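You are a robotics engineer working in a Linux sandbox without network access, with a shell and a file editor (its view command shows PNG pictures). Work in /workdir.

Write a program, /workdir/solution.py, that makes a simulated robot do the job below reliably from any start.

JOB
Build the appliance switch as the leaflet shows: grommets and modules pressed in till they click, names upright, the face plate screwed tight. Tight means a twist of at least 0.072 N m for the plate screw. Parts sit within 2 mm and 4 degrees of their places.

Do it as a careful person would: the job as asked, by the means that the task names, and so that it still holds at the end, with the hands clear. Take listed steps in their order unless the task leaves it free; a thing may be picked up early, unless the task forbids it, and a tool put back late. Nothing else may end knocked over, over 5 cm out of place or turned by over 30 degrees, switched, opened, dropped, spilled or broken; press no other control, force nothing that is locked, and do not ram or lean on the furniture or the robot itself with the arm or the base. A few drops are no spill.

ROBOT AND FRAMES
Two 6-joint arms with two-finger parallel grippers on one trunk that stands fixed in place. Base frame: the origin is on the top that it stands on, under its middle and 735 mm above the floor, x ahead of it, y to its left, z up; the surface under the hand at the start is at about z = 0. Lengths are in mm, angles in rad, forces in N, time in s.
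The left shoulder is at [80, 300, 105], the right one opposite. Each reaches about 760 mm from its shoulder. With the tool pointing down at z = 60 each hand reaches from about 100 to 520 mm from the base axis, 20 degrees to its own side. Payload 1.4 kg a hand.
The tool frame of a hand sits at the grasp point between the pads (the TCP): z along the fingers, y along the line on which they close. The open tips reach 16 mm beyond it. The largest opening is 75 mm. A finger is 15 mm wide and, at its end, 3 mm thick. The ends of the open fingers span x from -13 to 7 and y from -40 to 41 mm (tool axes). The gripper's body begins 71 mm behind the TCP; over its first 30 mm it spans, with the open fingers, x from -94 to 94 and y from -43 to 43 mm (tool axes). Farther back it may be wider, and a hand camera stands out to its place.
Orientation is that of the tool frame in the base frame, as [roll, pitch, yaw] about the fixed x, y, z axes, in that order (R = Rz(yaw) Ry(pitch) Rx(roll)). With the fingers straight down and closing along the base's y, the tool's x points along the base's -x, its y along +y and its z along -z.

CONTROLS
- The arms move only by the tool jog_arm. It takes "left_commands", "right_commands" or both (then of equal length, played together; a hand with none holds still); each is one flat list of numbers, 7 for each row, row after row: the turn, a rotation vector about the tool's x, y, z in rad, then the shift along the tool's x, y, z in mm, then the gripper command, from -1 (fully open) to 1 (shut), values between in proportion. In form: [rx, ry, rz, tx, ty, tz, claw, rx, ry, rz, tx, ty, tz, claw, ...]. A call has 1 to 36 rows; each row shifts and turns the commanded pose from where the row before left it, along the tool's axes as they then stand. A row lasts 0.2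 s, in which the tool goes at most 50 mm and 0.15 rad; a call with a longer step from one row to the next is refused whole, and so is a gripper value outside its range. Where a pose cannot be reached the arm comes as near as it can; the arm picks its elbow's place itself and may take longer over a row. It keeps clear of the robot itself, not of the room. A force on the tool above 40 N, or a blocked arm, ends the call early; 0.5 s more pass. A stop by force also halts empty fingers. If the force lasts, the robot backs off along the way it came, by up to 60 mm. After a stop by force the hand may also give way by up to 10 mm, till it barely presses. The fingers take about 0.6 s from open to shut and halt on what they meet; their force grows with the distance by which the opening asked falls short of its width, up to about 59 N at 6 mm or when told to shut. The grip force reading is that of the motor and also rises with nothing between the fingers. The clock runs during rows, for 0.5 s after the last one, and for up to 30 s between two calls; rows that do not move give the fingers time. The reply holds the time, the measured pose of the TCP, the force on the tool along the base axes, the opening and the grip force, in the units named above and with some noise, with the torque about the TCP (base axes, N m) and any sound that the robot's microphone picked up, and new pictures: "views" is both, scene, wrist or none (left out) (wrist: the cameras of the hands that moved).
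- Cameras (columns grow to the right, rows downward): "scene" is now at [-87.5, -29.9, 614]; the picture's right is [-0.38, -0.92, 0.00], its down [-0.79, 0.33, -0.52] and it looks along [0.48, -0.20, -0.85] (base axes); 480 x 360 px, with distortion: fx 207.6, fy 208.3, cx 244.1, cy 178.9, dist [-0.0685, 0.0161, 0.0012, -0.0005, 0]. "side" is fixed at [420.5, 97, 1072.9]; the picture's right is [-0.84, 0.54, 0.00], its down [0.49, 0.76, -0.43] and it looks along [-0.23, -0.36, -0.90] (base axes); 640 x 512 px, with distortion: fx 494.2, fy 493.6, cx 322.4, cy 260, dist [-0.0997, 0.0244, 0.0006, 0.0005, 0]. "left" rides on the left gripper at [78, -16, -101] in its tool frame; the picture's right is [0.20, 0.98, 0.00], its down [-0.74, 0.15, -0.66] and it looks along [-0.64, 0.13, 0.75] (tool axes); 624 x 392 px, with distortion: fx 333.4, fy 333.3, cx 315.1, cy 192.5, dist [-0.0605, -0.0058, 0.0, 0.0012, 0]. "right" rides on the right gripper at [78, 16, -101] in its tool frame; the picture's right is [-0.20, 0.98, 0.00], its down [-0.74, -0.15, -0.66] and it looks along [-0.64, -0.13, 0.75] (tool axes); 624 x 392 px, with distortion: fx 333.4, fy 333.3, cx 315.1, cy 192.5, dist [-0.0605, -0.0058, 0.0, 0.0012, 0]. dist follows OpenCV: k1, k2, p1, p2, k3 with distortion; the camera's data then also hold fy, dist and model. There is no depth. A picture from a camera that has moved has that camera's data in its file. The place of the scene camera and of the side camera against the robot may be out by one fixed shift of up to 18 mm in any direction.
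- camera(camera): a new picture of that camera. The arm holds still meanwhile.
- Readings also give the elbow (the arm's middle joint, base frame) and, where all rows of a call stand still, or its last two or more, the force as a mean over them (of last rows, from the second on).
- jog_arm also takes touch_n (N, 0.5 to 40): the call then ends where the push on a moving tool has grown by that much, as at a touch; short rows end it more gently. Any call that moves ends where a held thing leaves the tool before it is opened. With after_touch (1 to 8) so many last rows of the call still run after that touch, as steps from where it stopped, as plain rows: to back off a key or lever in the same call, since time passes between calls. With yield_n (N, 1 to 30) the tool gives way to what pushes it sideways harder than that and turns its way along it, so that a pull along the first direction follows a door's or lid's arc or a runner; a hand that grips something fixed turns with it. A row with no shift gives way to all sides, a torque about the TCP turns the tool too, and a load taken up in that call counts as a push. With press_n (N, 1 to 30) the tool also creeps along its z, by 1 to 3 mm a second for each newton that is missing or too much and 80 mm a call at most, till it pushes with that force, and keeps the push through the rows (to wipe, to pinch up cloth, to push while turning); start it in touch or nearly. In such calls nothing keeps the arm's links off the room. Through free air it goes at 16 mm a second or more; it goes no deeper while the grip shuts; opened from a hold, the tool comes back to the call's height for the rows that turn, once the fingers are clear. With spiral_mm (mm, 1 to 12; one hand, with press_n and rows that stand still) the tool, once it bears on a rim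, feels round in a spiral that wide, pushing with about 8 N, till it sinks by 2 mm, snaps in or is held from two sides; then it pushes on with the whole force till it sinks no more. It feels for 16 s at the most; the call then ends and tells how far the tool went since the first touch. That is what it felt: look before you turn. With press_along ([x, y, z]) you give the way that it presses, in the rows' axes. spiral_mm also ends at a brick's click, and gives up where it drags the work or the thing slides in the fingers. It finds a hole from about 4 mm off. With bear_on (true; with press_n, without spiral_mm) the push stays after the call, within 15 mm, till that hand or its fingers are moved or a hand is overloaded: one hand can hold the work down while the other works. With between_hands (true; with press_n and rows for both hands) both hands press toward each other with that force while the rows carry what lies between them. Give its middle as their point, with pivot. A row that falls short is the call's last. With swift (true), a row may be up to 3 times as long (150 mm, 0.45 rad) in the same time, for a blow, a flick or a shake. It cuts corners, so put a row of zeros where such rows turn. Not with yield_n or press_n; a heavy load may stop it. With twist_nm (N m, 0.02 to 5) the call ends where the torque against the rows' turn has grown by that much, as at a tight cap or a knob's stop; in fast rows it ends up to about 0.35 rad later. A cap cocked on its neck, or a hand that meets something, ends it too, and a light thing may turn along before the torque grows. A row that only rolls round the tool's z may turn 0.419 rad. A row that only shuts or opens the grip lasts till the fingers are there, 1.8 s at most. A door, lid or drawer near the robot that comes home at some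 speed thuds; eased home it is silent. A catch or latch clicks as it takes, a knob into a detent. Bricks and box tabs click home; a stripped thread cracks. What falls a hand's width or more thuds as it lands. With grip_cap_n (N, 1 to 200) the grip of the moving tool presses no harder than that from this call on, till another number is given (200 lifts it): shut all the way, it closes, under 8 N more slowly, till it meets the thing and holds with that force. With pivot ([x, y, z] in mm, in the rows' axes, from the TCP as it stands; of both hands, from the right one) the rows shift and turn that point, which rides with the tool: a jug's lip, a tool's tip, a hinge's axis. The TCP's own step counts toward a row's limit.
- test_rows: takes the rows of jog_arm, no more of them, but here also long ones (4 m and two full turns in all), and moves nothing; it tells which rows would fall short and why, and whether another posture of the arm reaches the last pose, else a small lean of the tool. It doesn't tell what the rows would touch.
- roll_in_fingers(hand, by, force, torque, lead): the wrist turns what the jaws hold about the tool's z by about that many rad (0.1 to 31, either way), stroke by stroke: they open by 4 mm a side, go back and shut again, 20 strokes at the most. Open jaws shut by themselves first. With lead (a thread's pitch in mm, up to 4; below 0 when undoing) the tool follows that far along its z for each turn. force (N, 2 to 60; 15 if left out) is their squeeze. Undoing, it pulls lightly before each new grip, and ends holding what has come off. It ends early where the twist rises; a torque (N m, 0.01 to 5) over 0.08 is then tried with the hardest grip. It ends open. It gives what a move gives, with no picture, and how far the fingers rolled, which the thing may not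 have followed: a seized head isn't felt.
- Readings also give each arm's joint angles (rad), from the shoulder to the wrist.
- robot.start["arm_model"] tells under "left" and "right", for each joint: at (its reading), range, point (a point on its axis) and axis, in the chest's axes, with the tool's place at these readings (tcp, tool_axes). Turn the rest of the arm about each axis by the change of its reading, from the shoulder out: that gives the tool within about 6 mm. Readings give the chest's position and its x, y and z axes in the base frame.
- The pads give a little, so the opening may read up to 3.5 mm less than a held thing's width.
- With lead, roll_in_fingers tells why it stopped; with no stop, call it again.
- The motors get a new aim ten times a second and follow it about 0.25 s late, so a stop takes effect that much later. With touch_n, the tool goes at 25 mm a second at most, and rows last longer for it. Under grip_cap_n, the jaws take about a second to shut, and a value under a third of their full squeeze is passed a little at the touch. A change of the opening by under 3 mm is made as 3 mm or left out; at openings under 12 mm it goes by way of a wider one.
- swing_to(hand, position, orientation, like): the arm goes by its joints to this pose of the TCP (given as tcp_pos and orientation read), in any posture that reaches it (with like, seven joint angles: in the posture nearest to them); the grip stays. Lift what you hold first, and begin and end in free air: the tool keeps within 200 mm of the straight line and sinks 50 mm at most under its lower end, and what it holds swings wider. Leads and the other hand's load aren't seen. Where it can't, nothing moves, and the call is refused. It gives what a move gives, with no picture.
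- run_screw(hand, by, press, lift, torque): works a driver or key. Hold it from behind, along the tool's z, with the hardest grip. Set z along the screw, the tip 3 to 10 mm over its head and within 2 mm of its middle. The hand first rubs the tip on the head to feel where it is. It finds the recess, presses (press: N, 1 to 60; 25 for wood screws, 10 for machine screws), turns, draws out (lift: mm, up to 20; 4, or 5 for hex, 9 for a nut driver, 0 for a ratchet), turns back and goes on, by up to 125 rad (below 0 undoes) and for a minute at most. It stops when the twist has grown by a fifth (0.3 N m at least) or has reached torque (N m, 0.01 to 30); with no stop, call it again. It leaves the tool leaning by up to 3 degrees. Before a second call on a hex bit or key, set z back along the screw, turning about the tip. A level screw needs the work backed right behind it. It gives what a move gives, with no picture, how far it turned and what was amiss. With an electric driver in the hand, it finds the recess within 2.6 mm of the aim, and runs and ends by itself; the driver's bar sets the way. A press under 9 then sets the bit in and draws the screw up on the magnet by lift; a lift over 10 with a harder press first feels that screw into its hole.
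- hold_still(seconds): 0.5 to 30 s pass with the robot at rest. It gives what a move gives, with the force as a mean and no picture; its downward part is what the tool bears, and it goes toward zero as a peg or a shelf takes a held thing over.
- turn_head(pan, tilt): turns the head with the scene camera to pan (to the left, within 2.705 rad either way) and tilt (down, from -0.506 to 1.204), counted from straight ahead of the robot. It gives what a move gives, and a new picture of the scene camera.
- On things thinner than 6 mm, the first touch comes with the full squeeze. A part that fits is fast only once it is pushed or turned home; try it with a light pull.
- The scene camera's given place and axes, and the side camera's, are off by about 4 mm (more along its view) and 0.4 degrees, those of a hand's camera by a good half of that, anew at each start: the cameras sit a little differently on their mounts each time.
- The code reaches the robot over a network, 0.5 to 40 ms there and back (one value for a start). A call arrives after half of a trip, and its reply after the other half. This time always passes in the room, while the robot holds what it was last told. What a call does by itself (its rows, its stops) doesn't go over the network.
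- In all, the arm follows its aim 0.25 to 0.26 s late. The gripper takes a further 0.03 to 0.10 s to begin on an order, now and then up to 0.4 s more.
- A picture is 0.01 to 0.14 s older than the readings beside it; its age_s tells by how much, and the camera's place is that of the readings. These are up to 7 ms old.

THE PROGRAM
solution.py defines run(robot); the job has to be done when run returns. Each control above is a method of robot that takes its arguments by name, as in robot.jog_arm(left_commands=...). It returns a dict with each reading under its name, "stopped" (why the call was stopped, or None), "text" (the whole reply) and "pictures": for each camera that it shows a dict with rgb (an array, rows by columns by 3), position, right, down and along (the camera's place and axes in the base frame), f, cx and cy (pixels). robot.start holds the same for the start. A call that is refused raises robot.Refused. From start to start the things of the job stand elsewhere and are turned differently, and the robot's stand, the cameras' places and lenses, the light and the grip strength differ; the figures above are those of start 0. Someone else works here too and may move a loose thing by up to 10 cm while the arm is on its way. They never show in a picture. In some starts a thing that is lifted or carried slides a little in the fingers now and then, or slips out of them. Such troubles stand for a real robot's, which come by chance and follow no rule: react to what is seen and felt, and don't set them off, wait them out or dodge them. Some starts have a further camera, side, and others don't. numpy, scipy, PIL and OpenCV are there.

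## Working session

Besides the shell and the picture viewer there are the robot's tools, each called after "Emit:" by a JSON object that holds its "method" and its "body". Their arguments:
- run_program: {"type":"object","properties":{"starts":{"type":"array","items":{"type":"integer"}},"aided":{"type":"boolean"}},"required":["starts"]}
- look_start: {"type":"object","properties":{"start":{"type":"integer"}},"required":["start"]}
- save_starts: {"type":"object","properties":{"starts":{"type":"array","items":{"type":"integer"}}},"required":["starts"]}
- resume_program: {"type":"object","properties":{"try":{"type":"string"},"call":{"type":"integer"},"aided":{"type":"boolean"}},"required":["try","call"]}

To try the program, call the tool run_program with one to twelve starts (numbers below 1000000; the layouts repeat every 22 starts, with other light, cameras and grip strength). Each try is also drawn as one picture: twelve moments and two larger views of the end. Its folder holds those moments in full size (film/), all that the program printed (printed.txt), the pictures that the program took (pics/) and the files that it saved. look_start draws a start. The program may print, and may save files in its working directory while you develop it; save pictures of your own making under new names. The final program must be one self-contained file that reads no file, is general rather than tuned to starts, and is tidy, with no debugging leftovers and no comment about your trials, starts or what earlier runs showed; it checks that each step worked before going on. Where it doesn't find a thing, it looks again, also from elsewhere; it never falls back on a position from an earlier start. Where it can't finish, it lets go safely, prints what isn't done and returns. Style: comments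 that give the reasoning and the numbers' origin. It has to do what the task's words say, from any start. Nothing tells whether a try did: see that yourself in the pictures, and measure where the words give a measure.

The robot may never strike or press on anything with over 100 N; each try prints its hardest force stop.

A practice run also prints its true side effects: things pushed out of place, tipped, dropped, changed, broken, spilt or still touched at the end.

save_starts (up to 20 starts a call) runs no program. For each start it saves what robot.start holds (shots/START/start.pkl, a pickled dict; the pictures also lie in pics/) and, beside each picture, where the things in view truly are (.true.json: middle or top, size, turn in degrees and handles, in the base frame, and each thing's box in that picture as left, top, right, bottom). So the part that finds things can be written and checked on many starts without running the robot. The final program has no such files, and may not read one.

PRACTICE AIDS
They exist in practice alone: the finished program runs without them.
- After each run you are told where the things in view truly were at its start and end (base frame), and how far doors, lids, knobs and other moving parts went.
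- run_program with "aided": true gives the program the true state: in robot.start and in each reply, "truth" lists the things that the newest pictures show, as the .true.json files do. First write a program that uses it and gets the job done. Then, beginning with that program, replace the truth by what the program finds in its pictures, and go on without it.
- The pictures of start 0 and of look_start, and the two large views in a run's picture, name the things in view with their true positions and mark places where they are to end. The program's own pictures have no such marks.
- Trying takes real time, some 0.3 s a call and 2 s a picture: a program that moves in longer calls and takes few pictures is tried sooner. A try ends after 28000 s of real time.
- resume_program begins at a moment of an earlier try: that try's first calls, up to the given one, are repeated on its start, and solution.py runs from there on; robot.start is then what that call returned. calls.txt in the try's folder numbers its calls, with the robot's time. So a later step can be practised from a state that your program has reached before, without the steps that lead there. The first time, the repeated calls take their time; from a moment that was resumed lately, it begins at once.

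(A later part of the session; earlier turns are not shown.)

Emit:
{"method": "run_program", "body": {"starts": [128,129,130,131,132,133,134,135,136,137,138,139], "aided": false}}

```text
start 128: the program ran to its end; ended at 1888 s after 991 calls; force stops 1, the hardest at 55 N; side effects: none; picture: runs/052_start128/film.png
truly, at the start (base frame, mm): grid yoke middle [191.0, -99.0, 22.0], turned -91.0 degrees; grid yoke middle [269.0, -100.0, 22.0], turned -91.0 degrees; face plate middle [396.0, -102.0, 22.0], turned -91.0 degrees; cable grommet middle [385.0, -457.0, 8.0], turned -93.0 degrees; cable grommet middle [399.0, -515.0, 8.0], turned -61.0 degrees; oven switch module middle [334.0, -508.0, 17.0], turned -105.0 degrees; hob switch module middle [178.0, -585.0, 17.0], turned -53.0 degrees; hood switch module middle [411.0, -567.0, 17.0], turned -98.0 degrees; boiling tap switch module middle [160.0, -353.0, 17.0], turned -103.0 degrees; fridge switch module middle [253.0, -623.0, 17.0], turned -80.0 degrees; freezer switch module middle [400.0, -612.0, 17.0], turned -97.0 degrees; dishwasher switch module middle [196.0, -409.0, 17.0], turned -119.0 degrees; wine cooler switch module middle [290.0, -456.0, 17.0], turned -69.0 degrees; plate screw middle [458.0, -495.0, 21.0], turned -96.0 degrees; leg socket middle [356.0, 243.0, 28.0], turned -90.0 degrees; levelling foot middle [465.0, 243.0, 21.0], turned -90.0 degrees
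truly, at the end (base frame, mm): grid yoke middle [320.0, -292.0, 52.0], turned -90.0 degrees; grid yoke middle [384.0, -292.0, 52.0], turned -90.0 degrees; face plate middle [351.0, -293.0, 64.0], turned -90.0 degrees; cable grommet middle [364.0, -264.0, 23.0], turned -152.0 degrees; cable grommet middle [364.0, -320.0, 23.0], turned 59.0 degrees; oven switch module middle [383.0, -252.0, 56.0], turned -90.0 degrees; hob switch module middle [384.0, -279.0, 55.0], turned -90.0 degrees; hood switch module middle [384.0, -306.0, 56.0], turned -90.0 degrees; boiling tap switch module middle [384.0, -333.0, 55.0], turned -90.0 degrees; fridge switch module middle [320.0, -252.0, 56.0], turned -90.0 degrees; freezer switch module middle [320.0, -279.0, 56.0], turned -90.0 degrees; dishwasher switch module middle [320.0, -306.0, 56.0], turned -90.0 degrees; wine cooler switch module middle [320.0, -333.0, 56.0], turned -90.0 degrees; leg socket middle [356.0, 243.0, 28.0], turned -90.0 degrees; levelling foot middle [465.0, 243.0, 21.0], turned -90.0 degrees; socket block middle [310.0, 243.0, 9.0], turned -90.0 degrees
truly, parts that move: way bar (green end pushed in: it drives in; red: o slides from -5 (shut) to 5 (open) mm: 5 at the start, 5 to 5 on the way, 5 at the end; electric cross screwdriver shaft turns from 0 (shut) to 360 (open) degrees: -0 at the start, -0 to -0 on the way, -0 at the end
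right screw: stopped in row 1 (right hand): the force on the tool passed its limit at 55 N (the readings are from after the stop); the commanded pose is now the measured one
The switch is built.

start 129: the program ran to its end; ended at 1789 s after 908 calls; force stops 0; side effects: none; picture: runs/052_start129/film.png
truly, at the start (base frame, mm): grid yoke middle [182.0, -102.0, 22.0], turned -90.0 degrees; grid yoke middle [260.0, -102.0, 22.0], turned -90.0 degrees; face plate middle [387.0, -103.0, 22.0], turned -90.0 degrees; cable grommet middle [354.0, -448.0, 8.0], turned -115.0 degrees; cable grommet middle [384.0, -521.0, 8.0], turned -107.0 degrees; oven switch module middle [296.0, -503.0, 17.0], turned -90.0 degrees; hob switch module middle [134.0, -477.0, 17.0], turned -61.0 degrees; hood switch module middle [319.0, -669.0, 17.0], turned -72.0 degrees; boiling tap switch module middle [181.0, -356.0, 17.0], turned -62.0 degrees; fridge switch module middle [197.0, -620.0, 17.0], turned -92.0 degrees; freezer switch module middle [364.0, -597.0, 17.0], turned -55.0 degrees; dishwasher switch module middle [299.0, -581.0, 17.0], turned -74.0 degrees; wine cooler switch module middle [225.0, -445.0, 17.0], turned -124.0 degrees; leg socket middle [356.0, 243.0, 28.0], turned -90.0 degrees; levelling foot middle [465.0, 243.0, 21.0], turned -90.0 degrees; socket block middle [310.0, 243.0, 9.0], turned -90.0 degrees
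truly, at the end (base frame, mm): grid yoke middle [322.0, -292.0, 52.0], turned -90.0 degrees; grid yoke middle [386.0, -292.0, 52.0], turned -90.0 degrees; face plate middle [353.0, -292.0, 64.0], turned -90.0 degrees; cable grommet middle [366.0, -264.0, 23.0], turned -174.0 degrees; cable grommet middle [365.0, -320.0, 23.0], turned 15.0 degrees; oven switch module middle [386.0, -251.0, 56.0], turned -91.0 degrees; hob switch module middle [386.0, -278.0, 56.0], turned -90.0 degrees; hood switch module middle [386.0, -305.0, 56.0], turned -90.0 degrees; boiling tap switch module middle [386.0, -332.0, 56.0], turned -90.0 degrees; fridge switch module middle [322.0, -251.0, 56.0], turned -91.0 degrees; freezer switch module middle [322.0, -278.0, 56.0], turned -91.0 degrees; dishwasher switch module middle [322.0, -305.0, 56.0], turned -90.0 degrees; wine cooler switch module middle [322.0, -332.0, 56.0], turned -90.0 degrees; leg socket middle [356.0, 243.0, 28.0], turned -90.0 degrees; levelling foot middle [465.0, 243.0, 21.0], turned -90.0 degrees; socket block middle [310.0, 243.0, 9.0], turned -90.0 degrees
The switch is built.

start 130: the program ran to its end; ended at 1810 s after 934 calls; force stops 0; side effects: none; picture: runs/052_start130/film.png
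truly, at the start (base frame, mm): grid yoke middle [175.0, -88.0, 22.0], turned -90.0 degrees; grid yoke middle [253.0, -89.0, 22.0], turned -90.0 degrees; face plate middle [380.0, -90.0, 22.0], turned -90.0 degrees; cable grommet middle [429.0, -449.0, 8.0], turned -112.0 degrees; cable grommet middle [425.0, -506.0, 8.0], turned -115.0 degrees; oven switch module middle [187.0, -419.0, 17.0], turned -90.0 degrees; hob switch module middle [182.0, -543.0, 17.0], turned -102.0 degrees; hood switch module middle [302.0, -652.0, 17.0], turned -104.0 degrees; boiling tap switch module middle [233.0, -470.0, 17.0], turned -90.0 degrees; fridge switch module middle [143.0, -593.0, 17.0], turned -107.0 degrees; freezer switch module middle [308.0, -516.0, 17.0], turned -104.0 degrees; dishwasher switch module middle [117.0, -418.0, 17.0], turned -105.0 degrees; wine cooler switch module middle [305.0, -440.0, 17.0], turned -94.0 degrees; leg socket middle [356.0, 243.0, 28.0], turned -90.0 degrees; levelling foot middle [465.0, 243.0, 21.0], turned -90.0 degrees; socket block middle [310.0, 243.0, 9.0], turned -90.0 degrees
truly, at the end (base frame, mm): grid yoke middle [322.0, -293.0, 52.0], turned -90.0 degrees; grid yoke middle [386.0, -293.0, 52.0], turned -90.0 degrees; face plate middle [354.0, -292.0, 64.0], turned -90.0 degrees; cable grommet middle [365.0, -265.0, 23.0], turned -172.0 degrees; cable grommet middle [365.0, -321.0, 23.0], turned -25.0 degrees; oven switch module middle [386.0, -253.0, 56.0], turned -90.0 degrees; hob switch module middle [386.0, -280.0, 55.0], turned -90.0 degrees; hood switch module middle [386.0, -307.0, 55.0], turned -90.0 degrees; boiling tap switch module middle [385.0, -334.0, 56.0], turned -90.0 degrees; fridge switch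 module middle [322.0, -253.0, 56.0], turned -90.0 degrees; freezer switch module middle [322.0, -280.0, 56.0], turned -90.0 degrees; dishwasher switch module middle [322.0, -307.0, 56.0], turned -90.0 degrees; wine cooler switch module middle [321.0, -334.0, 56.0], turned -90.0 degrees; leg socket middle [356.0, 243.0, 28.0], turned -90.0 degrees; levelling foot middle [465.0, 243.0, 21.0], turned -90.0 degrees; socket block middle [310.0, 243.0, 9.0], turned -90.0 degrees
truly, parts that move: way bar (green end pushed in: it drives in; red: o slides from -5 (shut) to 5 (open) mm: 5 at the start, 5 to 5 on the way, 5 at the end; electric cross screwdriver shaft turns from 0 (shut) to 360 (open) degrees: -0 at the start, -0 to -0 on the way, -0 at the end
The switch is built.

start 131: the program ran to its end; ended at 1980 s after 977 calls; force stops 0; side effects: none; picture: runs/052_start131/film.png
truly, at the start (base frame, mm): grid yoke middle [128.0, -94.0, 22.0], turned -87.0 degrees; grid yoke middle [206.0, -90.0, 22.0], turned -87.0 degrees; face plate middle [333.0, -83.0, 22.0], turned -87.0 degrees; cable grommet middle [415.0, -440.0, 8.0], turned -94.0 degrees; cable grommet middle [420.0, -524.0, 8.0], turned -67.0 degrees; oven switch module middle [339.0, -512.0, 17.0], turned -87.0 degrees; hob switch module middle [157.0, -478.0, 17.0], turned -86.0 degrees; hood switch module middle [341.0, -658.0, 17.0], turned -100.0 degrees; boiling tap switch module middle [163.0, -405.0, 17.0], turned -68.0 degrees; fridge switch module middle [190.0, -560.0, 17.0], turned -107.0 degrees; freezer switch module middle [273.0, -575.0, 17.0], turned -103.0 degrees; dishwasher switch module middle [244.0, -473.0, 17.0], turned -58.0 degrees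; wine cooler switch module middle [335.0, -463.0, 17.0], turned -80.0 degrees; leg socket middle [356.0, 243.0, 28.0], turned -90.0 degrees; levelling foot middle [465.0, 243.0, 21.0], turned -90.0 degrees; socket block middle [310.0, 243.0, 9.0], turned -90.0 degrees
truly, at the end (base frame, mm): grid yoke middle [321.0, -292.0, 52.0], turned -90.0 degrees; grid yoke middle [385.0, -292.0, 52.0], turned -90.0 degrees; face plate middle [353.0, -293.0, 64.0], turned -90.0 degrees; cable grommet middle [365.0, -264.0, 23.0], turned -154.0 degrees; cable grommet middle [365.0, -320.0, 23.0], turned 51.0 degrees; oven switch module middle [386.0, -251.0, 56.0], turned -90.0 degrees; hob switch module middle [386.0, -278.0, 55.0], turned -90.0 degrees; hood switch module middle [386.0, -305.0, 56.0], turned -90.0 degrees; boiling tap switch module middle [385.0, -332.0, 55.0], turned -90.0 degrees; fridge switch module middle [321.0, -251.0, 56.0], turned -91.0 degrees; freezer switch module middle [321.0, -278.0, 56.0], turned -91.0 degrees; dishwasher switch module middle [321.0, -305.0, 56.0], turned -91.0 degrees; wine cooler switch module middle [321.0, -332.0, 56.0], turned -90.0 degrees; leg socket middle [356.0, 243.0, 28.0], turned -90.0 degrees; levelling foot middle [465.0, 243.0, 21.0], turned -90.0 degrees; socket block middle [310.0, 243.0, 9.0], turned -90.0 degrees
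truly, parts that move: way bar (green end pushed in: it drives in; red: o slides from -5 (shut) to 5 (open) mm: 5 at the start, 5 to 5 on the way, 5 at the end; electric cross screwdriver shaft turns from 0 (shut) to 360 (open) degrees: -0 at the start, -0 to -0 on the way, -0 at the end
The switch is built.

start 132: the program ran to its end; ended at 1974 s after 972 calls; force stops 1, the hardest at 45 N; side effects: none; picture: runs/052_start132/film.png
truly, at the start (base frame, mm): grid yoke middle [147.0, -56.0, 22.0], turned -100.0 degrees; grid yoke middle [224.0, -70.0, 22.0], turned -100.0 degrees; face plate middle [349.0, -92.0, 22.0], turned -100.0 degrees; cable grommet middle [335.0, -464.0, 8.0], turned -77.0 degrees; cable grommet middle [274.0, -518.0, 8.0], turned -63.0 degrees; oven switch module middle [326.0, -525.0, 17.0], turned -88.0 degrees; hob switch module middle [182.0, -574.0, 17.0], turned -104.0 degrees; hood switch module middle [322.0, -610.0, 17.0], turned -99.0 degrees; boiling tap switch module middle [181.0, -350.0, 17.0], turned -89.0 degrees; fridge switch module middle [234.0, -668.0, 17.0], turned -106.0 degrees; freezer switch module middle [253.0, -584.0, 17.0], turned -104.0 degrees; dishwasher switch module middle [178.0, -419.0, 17.0], turned -100.0 degrees; wine cooler switch module middle [255.0, -462.0, 17.0], turned -103.0 degrees; leg socket middle [356.0, 243.0, 28.0], turned -90.0 degrees; levelling foot middle [465.0, 243.0, 21.0], turned -90.0 degrees; socket block middle [310.0, 243.0, 9.0], turned -90.0 degrees
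truly, at the end (base frame, mm): grid yoke middle [321.0, -290.0, 52.0], turned -90.0 degrees; grid yoke middle [385.0, -290.0, 52.0], turned -90.0 degrees; face plate middle [352.0, -290.0, 64.0], turned -90.0 degrees; cable grommet middle [365.0, -262.0, 23.0], turned -136.0 degrees; cable grommet middle [365.0, -318.0, 23.0], turned 57.0 degrees; oven switch module middle [385.0, -250.0, 55.0], turned -90.0 degrees; hob switch module middle [385.0, -277.0, 56.0], turned -90.0 degrees; hood switch module middle [385.0, -304.0, 55.0], turned -90.0 degrees; boiling tap switch module middle [385.0, -331.0, 55.0], turned -90.0 degrees; fridge switch module middle [321.0, -250.0, 56.0], turned -90.0 degrees; freezer switch module middle [321.0, -277.0, 55.0], turned -91.0 degrees; dishwasher switch module middle [321.0, -304.0, 56.0], turned -91.0 degrees; wine cooler switch module middle [320.0, -331.0, 56.0], turned -90.0 degrees; leg socket middle [356.0, 243.0, 28.0], turned -90.0 degrees; levelling foot middle [465.0, 243.0, 21.0], turned -90.0 degrees; socket block middle [310.0, 243.0, 9.0], turned -90.0 degrees
truly, parts that move: way bar (green end pushed in: it drives in; red: o slides from -5 (shut) to 5 (open) mm: 5 at the start, 5 to 5 on the way, 5 at the end; electric cross screwdriver shaft turns from 0 (shut) to 360 (open) degrees: -0 at the start, -0 to -0 on the way, -0 at the end
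left screw: stopped in row 33 (right hand): the force on the tool passed its limit at 45 N (the readings are from after the stop); the commanded pose is now the measured one
The switch is built.

start 133: the program ran to its end; ended at 1836 s after 900 calls; force stops 0; side effects: none; picture: runs/052_start133/film.png
truly, at the start (base frame, mm): grid yoke middle [234.0, -94.0, 22.0], turned -91.0 degrees; grid yoke middle [312.0, -96.0, 22.0], turned -91.0 degrees; face plate middle [439.0, -99.0, 22.0], turned -91.0 degrees; cable grommet middle [363.0, -447.0, 8.0], turned -115.0 degrees; cable grommet middle [390.0, -538.0, 8.0], turned -60.0 degrees; oven switch module middle [304.0, -522.0, 17.0], turned -82.0 degrees; hob switch module middle [170.0, -509.0, 17.0], turned -85.0 degrees; hood switch module middle [340.0, -665.0, 17.0], turned -89.0 degrees; boiling tap switch module middle [193.0, -451.0, 17.0], turned -56.0 degrees; fridge switch module middle [112.0, -559.0, 17.0], turned -108.0 degrees; freezer switch module middle [325.0, -614.0, 17.0], turned -70.0 degrees; dishwasher switch module middle [243.0, -533.0, 17.0], turned -92.0 degrees; wine cooler switch module middle [272.0, -456.0, 17.0], turned -85.0 degrees; leg socket middle [356.0, 243.0, 28.0], turned -90.0 degrees; levelling foot middle [465.0, 243.0, 21.0], turned -90.0 degrees; socket block middle [310.0, 243.0, 9.0], turned -90.0 degrees
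truly, at the end (base frame, mm): grid yoke middle [322.0, -293.0, 52.0], turned -90.0 degrees; grid yoke middle [386.0, -293.0, 52.0], turned -90.0 degrees; face plate middle [354.0, -292.0, 64.0], turned -90.0 degrees; cable grommet middle [366.0, -265.0, 23.0], turned -174.0 degrees; cable grommet middle [366.0, -321.0, 23.0], turned -1.0 degrees; oven switch module middle [386.0, -253.0, 56.0], turned -90.0 degrees; hob switch module middle [386.0, -280.0, 56.0], turned -90.0 degrees; hood switch module middle [386.0, -307.0, 55.0], turned -91.0 degrees; boiling tap switch module middle [386.0, -334.0, 56.0], turned -90.0 degrees; fridge switch module middle [323.0, -252.0, 56.0], turned -90.0 degrees; freezer switch module middle [322.0, -279.0, 56.0], turned -90.0 degrees; dishwasher switch module middle [322.0, -306.0, 55.0], turned -91.0 degrees; wine cooler switch module middle [322.0, -333.0, 56.0], turned -90.0 degrees; leg socket middle [356.0, 243.0, 28.0], turned -90.0 degrees; levelling foot middle [465.0, 243.0, 21.0], turned -90.0 degrees; socket block middle [310.0, 243.0, 9.0], turned -90.0 degrees
truly, parts that move: way bar (green end pushed in: it drives in; red: o slides from -5 (shut) to 5 (open) mm: 5 at the start, 5 to 5 on the way, 5 at the end; electric cross screwdriver shaft turns from 0 (shut) to 360 (open) degrees: -0 at the start, -0 to -0 on the way, -0 at the end
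The switch is built.

start 134: the program ran to its end; ended at 2014 s after 987 calls; force stops 1, the hardest at 42 N; side effects: none; picture: runs/052_start134/film.png
truly, at the start (base frame, mm): grid yoke middle [231.0, -61.0, 22.0], turned -95.0 degrees; grid yoke middle [309.0, -68.0, 22.0], turned -95.0 degrees; face plate middle [435.0, -80.0, 22.0], turned -95.0 degrees; cable grommet middle [355.0, -454.0, 8.0], turned -118.0 degrees; cable grommet middle [367.0, -529.0, 8.0], turned -89.0 degrees; oven switch module middle [299.0, -499.0, 17.0], turned -99.0 degrees; hob switch module middle [178.0, -482.0, 17.0], turned -104.0 degrees; hood switch module middle [368.0, -639.0, 17.0], turned -69.0 degrees; boiling tap switch module middle [192.0, -431.0, 17.0], turned -118.0 degrees; fridge switch module middle [193.0, -596.0, 17.0], turned -104.0 degrees; freezer switch module middle [259.0, -594.0, 17.0], turned -90.0 degrees; dishwasher switch module middle [237.0, -515.0, 17.0], turned -95.0 degrees; wine cooler switch module middle [297.0, -453.0, 17.0], turned -85.0 degrees; leg socket middle [356.0, 243.0, 28.0], turned -90.0 degrees; levelling foot middle [465.0, 243.0, 21.0], turned -90.0 degrees; socket block middle [310.0, 243.0, 9.0], turned -90.0 degrees
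truly, at the end (base frame, mm): grid yoke middle [326.0, -290.0, 52.0], turned -92.0 degrees; grid yoke middle [390.0, -292.0, 52.0], turned -92.0 degrees; face plate middle [359.0, -291.0, 64.0], turned -92.0 degrees; cable grommet middle [371.0, -263.0, 23.0], turned -179.0 degrees; cable grommet middle [369.0, -319.0, 23.0], turned 90.0 degrees; oven switch module middle [391.0, -251.0, 56.0], turned -92.0 degrees; hob switch module middle [391.0, -278.0, 56.0], turned -92.0 degrees; hood switch module middle [390.0, -305.0, 56.0], turned -92.0 degrees; boiling tap switch module middle [389.0, -332.0, 56.0], turned -92.0 degrees; fridge switch module middle [327.0, -249.0, 56.0], turned -92.0 degrees; freezer switch module middle [326.0, -276.0, 56.0], turned -92.0 degrees; dishwasher switch module middle [326.0, -303.0, 56.0], turned -92.0 degrees; wine cooler switch module middle [325.0, -330.0, 56.0], turned -92.0 degrees; leg socket middle [356.0, 243.0, 28.0], turned -90.0 degrees; levelling foot middle [465.0, 243.0, 21.0], turned -90.0 degrees; socket block middle [310.0, 243.0, 9.0], turned -90.0 degrees
truly, parts that move: way bar (green end pushed in: it drives in; red: o slides from -5 (shut) to 5 (open) mm: 5 at the start, 5 to 5 on the way, 5 at the end; electric cross screwdriver shaft turns from 0 (shut) to 360 (open) degrees: -0 at the start, -0 to -0 on the way, -0 at the end
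left screw: the screw has jumped out again
right screw: stopped in row 1 (right hand): the force on the tool passed its limit at 42 N (the readings are from after the stop); the commanded pose is now the measured one
The switch is built.

start 135: the program ran to its end; ended at 2123 s after 1062 calls; force stops 1, the hardest at 130 N; side effects: none; picture: runs/052_start135/film.png
truly, at the start (base frame, mm): grid yoke middle [191.0, -59.0, 22.0], turned -93.0 degrees; grid yoke middle [269.0, -62.0, 22.0], turned -93.0 degrees; face plate middle [396.0, -68.0, 22.0], turned -93.0 degrees; cable grommet middle [372.0, -468.0, 8.0], turned -104.0 degrees; cable grommet middle [320.0, -558.0, 8.0], turned -120.0 degrees; oven switch module middle [313.0, -498.0, 17.0], turned -99.0 degrees; hob switch module middle [175.0, -574.0, 17.0], turned -96.0 degrees; hood switch module middle [390.0, -597.0, 17.0], turned -104.0 degrees; boiling tap switch module middle [196.0, -400.0, 17.0], turned -58.0 degrees; fridge switch module middle [254.0, -661.0, 17.0], turned -87.0 degrees; freezer switch module middle [204.0, -453.0, 17.0], turned -106.0 degrees; dishwasher switch module middle [172.0, -513.0, 17.0], turned -125.0 degrees; wine cooler switch module middle [318.0, -447.0, 17.0], turned -78.0 degrees; plate screw middle [445.0, -516.0, 21.0], turned -98.0 degrees; leg socket middle [356.0, 243.0, 28.0], turned -90.0 degrees; levelling foot middle [465.0, 243.0, 21.0], turned -90.0 degrees
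truly, at the end (base frame, mm): grid yoke middle [299.0, -294.0, 52.0], turned -83.0 degrees; grid yoke middle [363.0, -287.0, 52.0], turned -83.0 degrees; face plate middle [330.0, -291.0, 64.0], turned -83.0 degrees; cable grommet middle [339.0, -261.0, 23.0], turned -158.0 degrees; cable grommet middle [346.0, -317.0, 23.0], turned 37.0 degrees; oven switch module middle [358.0, -247.0, 56.0], turned -83.0 degrees; hob switch module middle [361.0, -273.0, 56.0], turned -83.0 degrees; hood switch module middle [364.0, -300.0, 56.0], turned -83.0 degrees; boiling tap switch module middle [367.0, -327.0, 56.0], turned -83.0 degrees; fridge switch module middle [294.0, -254.0, 56.0], turned -83.0 degrees; freezer switch module middle [297.0, -281.0, 56.0], turned -83.0 degrees; dishwasher switch module middle [301.0, -308.0, 56.0], turned -83.0 degrees; wine cooler switch module middle [304.0, -335.0, 56.0], turned -84.0 degrees; leg socket middle [356.0, 243.0, 28.0], turned -90.0 degrees; levelling foot middle [465.0, 243.0, 21.0], turned -90.0 degrees; socket block middle [310.0, 243.0, 9.0], turned -90.0 degrees
truly, parts that move: way bar (green end pushed in: it drives in; red: o slides from -5 (shut) to 5 (open) mm: 5 at the start, 5 to 5 on the way, 5 at the end
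left screw: stopped in row 2 (right hand): the force on the tool passed its limit at 130 N (the readings are from after the stop); the commanded pose is now the measured one
left screw: the box was not where it had been
The switch is built.

start 136: the program ran to its end; ended at 1902 s after 968 calls; force stops 0; side effects: none; picture: runs/052_start136/film.png
truly, at the start (base frame, mm): grid yoke middle [157.0, -119.0, 22.0], turned -82.0 degrees; grid yoke middle [234.0, -109.0, 22.0], turned -82.0 degrees; face plate middle [360.0, -91.0, 22.0], turned -82.0 degrees; cable grommet middle [390.0, -454.0, 8.0], turned -69.0 degrees; cable grommet middle [379.0, -519.0, 8.0], turned -90.0 degrees; oven switch module middle [329.0, -518.0, 17.0], turned -103.0 degrees; hob switch module middle [154.0, -497.0, 17.0], turned -74.0 degrees; hood switch module middle [398.0, -641.0, 17.0], turned -88.0 degrees; boiling tap switch module middle [189.0, -418.0, 17.0], turned -124.0 degrees; fridge switch module middle [242.0, -577.0, 17.0], turned -85.0 degrees; freezer switch module middle [358.0, -586.0, 17.0], turned -66.0 degrees; dishwasher switch module middle [250.0, -451.0, 17.0], turned -87.0 degrees; wine cooler switch module middle [322.0, -449.0, 17.0], turned -100.0 degrees; leg socket middle [356.0, 243.0, 28.0], turned -90.0 degrees; levelling foot middle [465.0, 243.0, 21.0], turned -90.0 degrees; socket block middle [310.0, 243.0, 9.0], turned -90.0 degrees
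truly, at the end (base frame, mm): grid yoke middle [326.0, -281.0, 52.0], turned -93.0 degrees; grid yoke middle [390.0, -284.0, 52.0], turned -93.0 degrees; face plate middle [358.0, -283.0, 64.0], turned -93.0 degrees; cable grommet middle [372.0, -255.0, 23.0], turned -132.0 degrees; cable grommet middle [369.0, -311.0, 23.0], turned 28.0 degrees; oven switch module middle [392.0, -244.0, 56.0], turned -93.0 degrees; hob switch module middle [391.0, -271.0, 55.0], turned -93.0 degrees; hood switch module middle [389.0, -298.0, 55.0], turned -94.0 degrees; boiling tap switch module middle [388.0, -325.0, 56.0], turned -93.0 degrees; fridge switch module middle [328.0, -240.0, 56.0], turned -93.0 degrees; freezer switch module middle [326.0, -267.0, 55.0], turned -94.0 degrees; dishwasher switch module middle [325.0, -294.0, 56.0], turned -94.0 degrees; wine cooler switch module middle [324.0, -321.0, 55.0], turned -93.0 degrees; leg socket middle [356.0, 243.0, 28.0], turned -90.0 degrees; levelling foot middle [465.0, 243.0, 21.0], turned -90.0 degrees; socket block middle [310.0, 243.0, 9.0], turned -90.0 degrees
truly, parts that move: way bar (green end pushed in: it drives in; red: o slides from -5 (shut) to 5 (open) mm: 5 at the start, 5 to 5 on the way, 5 at the end; electric cross screwdriver shaft turns from 0 (shut) to 360 (open) degrees: -0 at the start, -0 to -0 on the way, -0 at the end
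tap module: the module is not where it was seen
hood module: the module is not where it was seen
hood module: from close by, the module lies the other way round
left screw: the hand has been pushed off the screw
left screw: the box was not where it had been
The switch is built.

start 137: the program ran to its end; ended at 1772 s after 914 calls; force stops 0; side effects: none; picture: runs/052_start137/film.png
truly, at the start (base frame, mm): grid yoke middle [165.0, -57.0, 22.0], turned -98.0 degrees; grid yoke middle [242.0, -69.0, 22.0], turned -98.0 degrees; face plate middle [368.0, -87.0, 22.0], turned -98.0 degrees; cable grommet middle [353.0, -442.0, 8.0], turned -98.0 degrees; cable grommet middle [398.0, -478.0, 8.0], turned -100.0 degrees; oven switch module middle [339.0, -499.0, 17.0], turned -96.0 degrees; hob switch module middle [142.0, -494.0, 17.0], turned -90.0 degrees; hood switch module middle [360.0, -675.0, 17.0], turned -99.0 degrees; boiling tap switch module middle [169.0, -426.0, 17.0], turned -109.0 degrees; fridge switch module middle [302.0, -640.0, 17.0], turned -98.0 degrees; freezer switch module middle [317.0, -578.0, 17.0], turned -75.0 degrees; dishwasher switch module middle [252.0, -548.0, 17.0], turned -69.0 degrees; wine cooler switch module middle [293.0, -448.0, 17.0], turned -78.0 degrees; leg socket middle [356.0, 243.0, 28.0], turned -90.0 degrees; levelling foot middle [465.0, 243.0, 21.0], turned -90.0 degrees; socket block middle [310.0, 243.0, 9.0], turned -90.0 degrees
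truly, at the end (base frame, mm): grid yoke middle [321.0, -294.0, 52.0], turned -90.0 degrees; grid yoke middle [385.0, -294.0, 52.0], turned -90.0 degrees; face plate middle [353.0, -294.0, 64.0], turned -91.0 degrees; cable grommet middle [365.0, -266.0, 23.0], turned -159.0 degrees; cable grommet middle [365.0, -322.0, 23.0], turned 19.0 degrees; oven switch module middle [385.0, -253.0, 56.0], turned -91.0 degrees; hob switch module middle [385.0, -280.0, 56.0], turned -90.0 degrees; hood switch module middle [385.0, -307.0, 55.0], turned -90.0 degrees; boiling tap switch module middle [385.0, -334.0, 55.0], turned -90.0 degrees; fridge switch module middle [322.0, -253.0, 56.0], turned -90.0 degrees; freezer switch module middle [321.0, -280.0, 56.0], turned -91.0 degrees; dishwasher switch module middle [322.0, -307.0, 56.0], turned -91.0 degrees; wine cooler switch module middle [321.0, -334.0, 56.0], turned -91.0 degrees; leg socket middle [356.0, 243.0, 28.0], turned -90.0 degrees; levelling foot middle [465.0, 243.0, 21.0], turned -90.0 degrees; socket block middle [310.0, 243.0, 9.0], turned -90.0 degrees
truly, parts that move: way bar (green end pushed in: it drives in; red: o slides from -5 (shut) to 5 (open) mm: 5 at the start, 5 to 5 on the way, 5 at the end
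The switch is built.

start 138: the program ran to its end; ended at 1879 s after 942 calls; force stops 0; side effects: none; picture: runs/052_start138/film.png
truly, at the start (base frame, mm): grid yoke middle [171.0, -64.0, 22.0], turned -93.0 degrees; grid yoke middle [249.0, -69.0, 22.0], turned -93.0 degrees; face plate middle [375.0, -76.0, 22.0], turned -93.0 degrees; cable grommet middle [402.0, -461.0, 8.0], turned -79.0 degrees; cable grommet middle [384.0, -511.0, 8.0], turned -84.0 degrees; oven switch module middle [386.0, -557.0, 17.0], turned -97.0 degrees; hob switch module middle [121.0, -514.0, 17.0], turned -119.0 degrees; hood switch module middle [211.0, -569.0, 17.0], turned -60.0 degrees; boiling tap switch module middle [163.0, -352.0, 17.0], turned -59.0 degrees; fridge switch module middle [153.0, -590.0, 17.0], turned -91.0 degrees; freezer switch module middle [319.0, -599.0, 17.0], turned -96.0 degrees; dishwasher switch module middle [304.0, -505.0, 17.0], turned -109.0 degrees; wine cooler switch module middle [327.0, -456.0, 17.0], turned -103.0 degrees; leg socket middle [356.0, 243.0, 28.0], turned -90.0 degrees; levelling foot middle [465.0, 243.0, 21.0], turned -90.0 degrees; socket block middle [310.0, 243.0, 9.0], turned -90.0 degrees
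truly, at the end (base frame, mm): grid yoke middle [321.0, -290.0, 52.0], turned -91.0 degrees; grid yoke middle [385.0, -290.0, 52.0], turned -91.0 degrees; face plate middle [353.0, -291.0, 64.0], turned -91.0 degrees; cable grommet middle [365.0, -262.0, 23.0], turned -139.0 degrees; cable grommet middle [364.0, -318.0, 23.0], turned 6.0 degrees; oven switch module middle [385.0, -250.0, 56.0], turned -91.0 degrees; hob switch module middle [385.0, -277.0, 56.0], turned -90.0 degrees; hood switch module middle [385.0, -304.0, 56.0], turned -91.0 degrees; boiling tap switch module middle [384.0, -331.0, 55.0], turned -91.0 degrees; fridge switch module middle [321.0, -249.0, 56.0], turned -91.0 degrees; freezer switch module middle [321.0, -276.0, 56.0], turned -91.0 degrees; dishwasher switch module middle [320.0, -303.0, 56.0], turned -91.0 degrees; wine cooler switch module middle [320.0, -330.0, 56.0], turned -91.0 degrees; leg socket middle [356.0, 243.0, 28.0], turned -90.0 degrees; levelling foot middle [465.0, 243.0, 21.0], turned -90.0 degrees; socket block middle [310.0, 243.0, 9.0], turned -90.0 degrees
truly, parts that move: way bar (green end pushed in: it drives in; red: o slides from -5 (shut) to 5 (open) mm: 5 at the start, 5 to 5 on the way, 5 at the end; electric cross screwdriver shaft turns from 0 (shut) to 360 (open) degrees: -0 at the start, -0 to -0 on the way, -0 at the end
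bottom yoke: stopped in row 16 (right hand): the held thing left the tool; the commanded pose is now the measured one
left screw: the hand has been pushed off the screw
The switch is built.

start 139: the program ran to its end; ended at 2076 s after 1046 calls; force stops 0; side effects: none; picture: runs/052_start139/film.png
truly, at the start (base frame, mm): grid yoke middle [178.0, -97.0, 22.0], turned -87.0 degrees; grid yoke middle [255.0, -92.0, 22.0], turned -87.0 degrees; face plate middle [382.0, -85.0, 22.0], turned -87.0 degrees; cable grommet middle [398.0, -461.0, 8.0], turned -95.0 degrees; cable grommet middle [390.0, -513.0, 8.0], turned -90.0 degrees; oven switch module middle [341.0, -517.0, 17.0], turned -95.0 degrees; hob switch module middle [213.0, -575.0, 17.0], turned -91.0 degrees; hood switch module middle [378.0, -608.0, 17.0], turned -68.0 degrees; boiling tap switch module middle [186.0, -368.0, 17.0], turned -83.0 degrees; fridge switch module middle [272.0, -643.0, 17.0], turned -129.0 degrees; freezer switch module middle [312.0, -590.0, 17.0], turned -95.0 degrees; dishwasher switch module middle [185.0, -501.0, 17.0], turned -100.0 degrees; wine cooler switch module middle [293.0, -457.0, 17.0], turned -73.0 degrees; leg socket middle [356.0, 243.0, 28.0], turned -90.0 degrees; levelling foot middle [465.0, 243.0, 21.0], turned -90.0 degrees; socket block middle [310.0, 243.0, 9.0], turned -90.0 degrees
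truly, at the end (base frame, mm): grid yoke middle [322.0, -292.0, 52.0], turned -90.0 degrees; grid yoke middle [386.0, -292.0, 52.0], turned -90.0 degrees; face plate middle [355.0, -293.0, 64.0], turned -90.0 degrees; cable grommet middle [366.0, -264.0, 23.0], turned -155.0 degrees; cable grommet middle [366.0, -320.0, 23.0], turned -30.0 degrees; oven switch module middle [387.0, -251.0, 56.0], turned -90.0 degrees; hob switch module middle [386.0, -278.0, 56.0], turned -90.0 degrees; hood switch module middle [386.0, -305.0, 56.0], turned -91.0 degrees; boiling tap switch module middle [386.0, -332.0, 55.0], turned -90.0 degrees; fridge switch module middle [323.0, -251.0, 56.0], turned -90.0 degrees; freezer switch module middle [323.0, -278.0, 56.0], turned -90.0 degrees; dishwasher switch module middle [322.0, -305.0, 56.0], turned -91.0 degrees; wine cooler switch module middle [323.0, -332.0, 56.0], turned -90.0 degrees; leg socket middle [356.0, 243.0, 28.0], turned -90.0 degrees; levelling foot middle [465.0, 243.0, 21.0], turned -90.0 degrees; socket block middle [310.0, 243.0, 9.0], turned -90.0 degrees
truly, parts that move: way bar (green end pushed in: it drives in; red: o slides from -5 (shut) to 5 (open) mm: 5 at the start, 5 to 5 on the way, 5 at the end; electric cross screwdriver shaft turns from 0 (shut) to 360 (open) degrees: -0 at the start, -0 to -0 on the way, -0 at the end
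top yoke: stopped in row 6 (right hand): the held thing left the tool; the commanded pose is now the measured one
top yoke: it is not home yet
The switch is built.
```

```bash
cd /workdir; ls runs/052_start135 runs/052_start135/film; ls runs/052_start135/pics | tail -5; head -5 runs/052_start135/calls.txt | cut -c1-300; grep -n -i "stopped\|limit" runs/052_start135/calls.txt | cut -c1-300 | head -20
```

```text
runs/052_start135:
calls.txt
film
film.png
pics
printed.txt
solution.py

runs/052_start135/film:
00_0s.png
01_59s.png
02_111s.png
03_201s.png
04_316s.png
05_489s.png
06_710s.png
07_874s.png
08_1080s.png
09_1414s.png
10_1753s.png
11_2123s.png
959_right.png
965_right.json
965_right.png
968_right.json
968_right.png
1 0.8 s swing_to
2 0.8 s camera
3 5.8 s jog_arm
4 5.8 s camera
5 9.1 s jog_arm
```

```bash
cd /workdir; for s in 128 132 134 135; do echo "== $s"; awk 'NF>4' runs/052_start$s/calls.txt | head; done; awk '$1>540' runs/052_start135/calls.txt | awk '{printf "%s:%s%s ", $1, $2, substr($4,1,1)} END{print ""}'; cat dev.py | head -60
```

```text
== 128
== 132
== 134
== 135
541:879.5j 542:880.7j 543:881.6j 544:882.4s 545:890.2j 546:892.5j 547:892.5c 548:893.8j 549:893.8c 550:895.2j 551:896.1j 552:897.0j 553:898.0j 554:898.9j 555:899.8j 556:899.9c 557:900.9j 558:901.8j 559:902.7j 560:903.6j 561:904.6j 562:904.6c 563:905.6j 564:906.5j 565:907.5j 566:908.4j 567:909.3j 568:909.3c 569:910.3j 570:911.7j 571:912.4s 572:912.4c 573:916.8j 574:916.8c 575:919.7j 576:922.5j 577:925.2j 578:925.2c 579:928.1j 580:928.1c 581:931.0j 582:933.8j 583:933.8c 584:935.5j 585:935.5c 586:937.0j 587:938.3j 588:939.9j 589:941.5j 590:943.2j 591:944.9j 592:946.9j 593:948.8j 594:950.1j 595:950.1c 596:951.2j 597:952.5j 598:953.6j 599:954.5j 600:955.3s 601:955.3c 602:963.0j 603:963.0c 604:964.2j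 605:964.2c 606:967.0j 607:970.1j 608:972.8j 609:975.5j 610:975.5c 611:978.3j 612:981.1j 613:981.1c 614:983.9j 615:986.6j 616:989.3j 617:992.1j 618:994.8j 619:997.5j 620:1000.2j 621:1001.6j 622:1002.7j 623:1003.8j 624:1004.8j 625:1005.7j 626:1005.7c 627:1006.7j 628:1008.2j 629:1009.6j 630:1010.3s 631:1014.6j 632:1014.7c 633:1019.3j 634:1019.3c 635:1021.4j 636:1021.4c 637:1022.7j 638:1023.4j 639:1024.2s 640:1025.5j 641:1025.5c 642:1028.8j 643:1031.6j 644:1034.3j 645:1037.0j 646:1039.8j 647:1042.5j 648:1045.2j 649:1048.0j 650:1048.0c 651:1050.9j 652:1053.6j 653:1053.6c 654:1056.5j 655:1059.3j 656:1062.0j 657:1064.7j 658:1067.6j 659:1070.3j 660:1073.0j 661:1073.1c 662:1075.0j 663:1075.0c 664:1076.5j 665:1076.5c 666:1080.5j 667:1081.4j 668:1082.6j 669:1083.5j 670:1084.2s 671:1089.2j 672:1089.3c 673:1090.5j 674:1090.5c 675:1093.2j 676:1096.0j 677:1098.7j 678:1101.5j 679:1104.2j 680:1106.9j 681:1109.7j 682:1112.4j 683:1112.4c 684:1115.2j 685:1117.9j 686:1120.7j 687:1123.4j 688:1123.4c 689:1125.0j 690:1125.9j 691:1126.9j 692:1127.8j 693:1128.7j 694:1128.7c 695:1129.7j 696:1131.2j 697:1132.6j 698:1133.3s 699:1137.9j 700:1137.9c 701:1142.3j 702:1142.3c 703:1144.6j 704:1144.6c 705:1148.8j 706:1149.6j 707:1150.3s 708:1152.0j 709:1152.1c 710:1155.4j 711:1158.1j 712:1160.8j 713:1163.6j 714:1166.3j 715:1169.0j 716:1171.8j 717:1174.5j 718:1174.5c 719:1177.4j 720:1180.1j 721:1182.9j 722:1185.6j 723:1188.3j 724:1188.4c 725:1191.2j 726:1194.0j 727:1196.7j 728:1196.8c 729:1199.6j 730:1202.4j 731:1205.1j 732:1207.8j 733:1210.6j 734:1212.1j 735:1212.1c 736:1213.6j 737:1213.6c 738:1214.7j 739:1215.7j 740:1216.8j 741:1217.7j 742:1218.5s 743:1220.4j 744:1220.4c 745:1221.3s 746:1227.5j 747:1228.4j 748:1229.3j 749:1241.7j 750:1242.6j 751:1243.3s 752:1251.1j 753:1253.0j 754:1254.2j 755:1255.1j 756:1256.0j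 757:1268.4j 758:1269.5j 759:1270.2s 760:1278.0j 761:1279.9j 762:1280.8j 763:1281.8j 764:1282.7j 765:1295.8j 766:1296.8j 767:1297.5s 768:1305.3j 769:1307.2j 770:1308.1j 771:1309.1j 772:1310.0j 773:1310.9j 774:1311.8j 775:1322.6j 776:1323.5j 777:1324.3s 778:1332.0j 779:1333.9j 780:1334.9j 781:1335.8j 782:1336.7j 783:1337.7j 784:1338.6j 785:1351.3j 786:1352.2j 787:1353.0s 788:1360.8j 789:1362.7j 790:1363.8j 791:1364.7j 792:1365.7j 793:1366.6j 794:1367.5j 795:1368.2s 796:1371.2j 797:1372.3j 798:1373.2j 799:1374.2j 800:1384.9j 801:1385.8j 802:1387.0j 803:1387.9j 804:1388.6s 805:1392.6j 806:1392.6c 807:1393.5s 808:1399.6j 809:1400.5j 810:1401.5j 811:1402.4j 812:1414.0j 813:1414.9j 814:1415.6s 815:1423.4j 816:1425.3j 817:1426.2j 818:1427.2j 819:1438.7j 820:1439.9j 821:1440.6s 822:1448.4j 823:1450.3j 824:1451.4j 825:1452.4j 826:1453.3j 827:1466.0j 828:1467.3j 829:1468.0s 830:1475.8j 831:1477.7j 832:1478.6j 833:1479.5j 834:1480.5j 835:1492.8j 836:1493.8j 837:1494.5s 838:1502.2j 839:1504.2j 840:1505.3j 841:1506.2j 842:1507.2j 843:1508.1j 844:1509.0j 845:1521.8j 846:1522.7j 847:1523.5s 848:1531.2j 849:1533.2j 850:1534.1j 851:1535.0j 852:1536.0j 853:1536.9j 854:1537.8j 855:1548.2j 856:1549.4j 857:1550.6j 858:1551.5j 859:1552.3s 860:1556.2j 861:1556.2c 862:1557.2s 863:1563.3j 864:1564.4j 865:1565.4j 866:1578.1j 867:1579.0j 868:1579.8s 869:1587.5j 870:1589.5j 871:1590.4j 872:1591.3j 873:1592.2j 874:1593.2j 875:1594.1j 876:1595.0j 877:1608.2j 878:1609.4j 879:1610.1s 880:1617.9j 881:1619.8j 882:1621.0j 883:1621.9j 884:1634.6j 885:1636.1j 886:1636.8s 887:1644.5j 888:1646.5j 889:1647.4j 890:1648.5j 891:1649.6j 892:1650.3j 893:1651.1s 894:1655.0j 895:1655.0c 896:1659.2j 897:1659.9j 898:1660.7s 899:1663.0j 900:1663.0c 901:1665.3s 902:1667.1j 903:1667.1c 904:1670.9s 905:1677.0j 906:1678.0j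 907:1678.9j 908:1679.8j 909:1692.6j 910:1693.8j 911:1694.5s 912:1702.3j 913:1704.2j 914:1705.3j 915:1706.3j 916:1717.8j 917:1719.0j 918:1719.7s 919:1727.5j 920:1729.4j 921:1730.5j 922:1731.4j 923:1732.4j 924:1743.1j 925:1744.0j 926:1744.8s 927:1752.5j 928:1754.5j 929:1755.6j 930:1756.5j 931:1757.5j 932:1769.4j 933:1770.3j 934:1771.1s 935:1778.8j 936:1780.8j 937:1781.7j 938:1782.6j 939:1783.5j 940:1795.5j 941:1796.4j 942:1797.2s 943:1804.9j 944:1806.8j 945:1808.0j 946:1808.9j 947:1809.8j 948:1810.8j 949:1818.3j 950:1819.2j 951:1819.9s 952:1826.9j 953:1827.8j 954:1828.7j 955:1829.7j 956:1830.6j 957:1833.5j 958:1834.5j 959:1835.2s 960:1838.5j 961:1839.5j 962:1840.4j 963:1844.9j 964:1845.9j 965:1847.0j 966:1847.9j 967:1848.7s 968:1850.6j 969:1850.6c 970:1854.1s 971:1860.3j 972:1861.3j 973:1862.2j 974:1873.8j 975:1874.7j 976:1875.5s 977:1883.3j 978:1885.2j 979:1886.2j 980:1887.3j 981:1898.8j 982:1900.1j 983:1900.8s 984:1908.5j 985:1910.5j 986:1911.4j 987:1912.3j 988:1913.3j 989:1924.4j 990:1925.3j 991:1926.1s 992:1933.8j 993:1935.8j 994:1936.9j 995:1937.8j 996:1950.6j 997:1951.8j 998:1952.5s 999:1960.3j 1000:1962.2j 1001:1963.2j 1002:1964.1j 1003:1965.0j 1004:1965.9j 1005:1977.1j 1006:1978.0j 1007:1978.8s 1008:1986.5j 1009:1988.4j 1010:1989.6j 1011:1990.5j 1012:1991.4j 1013:1992.3j 1014:2004.7j 1015:2005.6j 1016:2006.4s 1017:2014.1j 1018:2016.0j 1019:2017.0j 1020:2017.9j 1021:2018.9j 1022:2019.9j 1023:2020.8j 1024:2032.7j 1025:2033.7j 1026:2034.4s 1027:2042.2j 1028:2044.1j 1029:2045.2j 1030:2046.1j 1031:2047.1j 1032:2048.0j 1033:2048.9j 1034:2062.5j 1035:2063.4j 1036:2064.1s 1037:2071.9j 1038:2073.8j 1039:2074.7j 1040:2075.7j 1041:2085.4j 1042:2086.4j 1043:2087.1s 1044:2094.8j 1045:2096.0j 1046:2097.1j 1047:2098.0j 1048:2100.0j 1049:2101.0j 1050:2101.7s 1051:2104.8j 1052:2105.8j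 1053:2106.7j 1054:2107.6j 1055:2108.5j 1056:2113.1j 1057:2114.5j 1058:2115.7j 1059:2116.6j 1060:2117.3s 1061:2118.1s 1062:2122.6j 


# ---- development wrapper
import pickle,time,traceback,builtins,sys,os
np.set_printoptions(suppress=True,precision=2,linewidth=200)
LOG=[];VIEWS=[];MOVES=[]
class Rec:
    def __init__(s,r): s._r=r; s.start=r.start; s.Refused=r.Refused; s.n=0; s.npic={}
    def __getattr__(s,name):
        f=getattr(s._r,name)
        def call(**kw):
            s.n+=1; rep=f(**kw)
            for k in rep.get('pictures',{}): s.npic[k]=s.npic.get(k,0)+1
            LOG.append((name,{k:v for k,v in kw.items() if 'commands' not in k},{k:v for k,v in rep.items() if k not in('pictures','text')})); return rep
        return call
_look=Eye.look
def look(s,*a,**k):
    v=_look(s,*a,**k); v.n=len(VIEWS)
    VIEWS.append(dict(side=s.arm.side,call=s.arm.robot.n,k=s.arm.robot.npic[s.arm.side],camera=v.camera,tool=s.arm.tool,q=s.arm.q,opening=s.arm.opening,box=s.box)); return v
Eye.look=look
_send=Arm.send
def send(s,aims,**k):
    q0=s.q; a0=s.aim
    try: _send(s,aims,**k)
    finally: MOVES.append((s.robot.n,q0,a0,s.aim,s.q,s.sag.copy(),len(aims)))
Arm.send=send
def s6(d): return (np.asarray(d)*[1,1,1,1e3,1e3,1e3]).round(1)
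T0=time.time()
def note(*a):
    t=next((r['time'] for n,k,r in LOG[::-1] if 'time' in r),0)
    NOTES.write(f'[{len(LOG)} v{len(VIEWS)-1} {t:.0f}s] '+' '.join(f'{x:.2f}' if isinstance(x,float) else str(x) for x in a)+'\n'); NOTES.flush()
_run=run
def run(robot):
    global NOTES
    NOTES=open('notes.txt','w')
    try: _run(Rec(robot))
    except Exception: print(traceback.format_exc()[-1500:]); note(traceback.format_exc())
    finally: pickle.dump(dict(log=LOG,views=VIEWS,moves=MOVES,real=(T0,time.time()),start={k:v for k,v in robot.start.items() if k!='pictures'}),open('log.pkl','wb'))
```

```bash
cd /workdir; ls runs/052_start135/pics | tail -30 | tr '\n' ' '; python3 - <<'E'
import cv2,glob,numpy as np
ims=[]
for s in range(128,140):
    f=sorted(glob.glob(f'/workdir/runs/052_start{s}/film/11_*.png'))[0]
    im=cv2.imread(f); ims.append(im)
print(ims[0].shape, cv2.imread('/workdir/runs/052_start135/film.png').shape)
E
```

```text
758_right.json 758_right.png 760_right.json 760_right.png 762_right.json 762_right.png 767_right.json 767_right.png 776_right.json 776_right.png 782_right.json 782_right.png 786_right.json 786_right.png 794_right.json 794_right.png 796_right.json 796_right.png 803_right.json 803_right.png 867_right.json 867_right.png 924_right.json 924_right.png 959_right.json 959_right.png 965_right.json 965_right.png 968_right.json 968_right.png (400, 640, 3) (1000, 1280, 3)
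```

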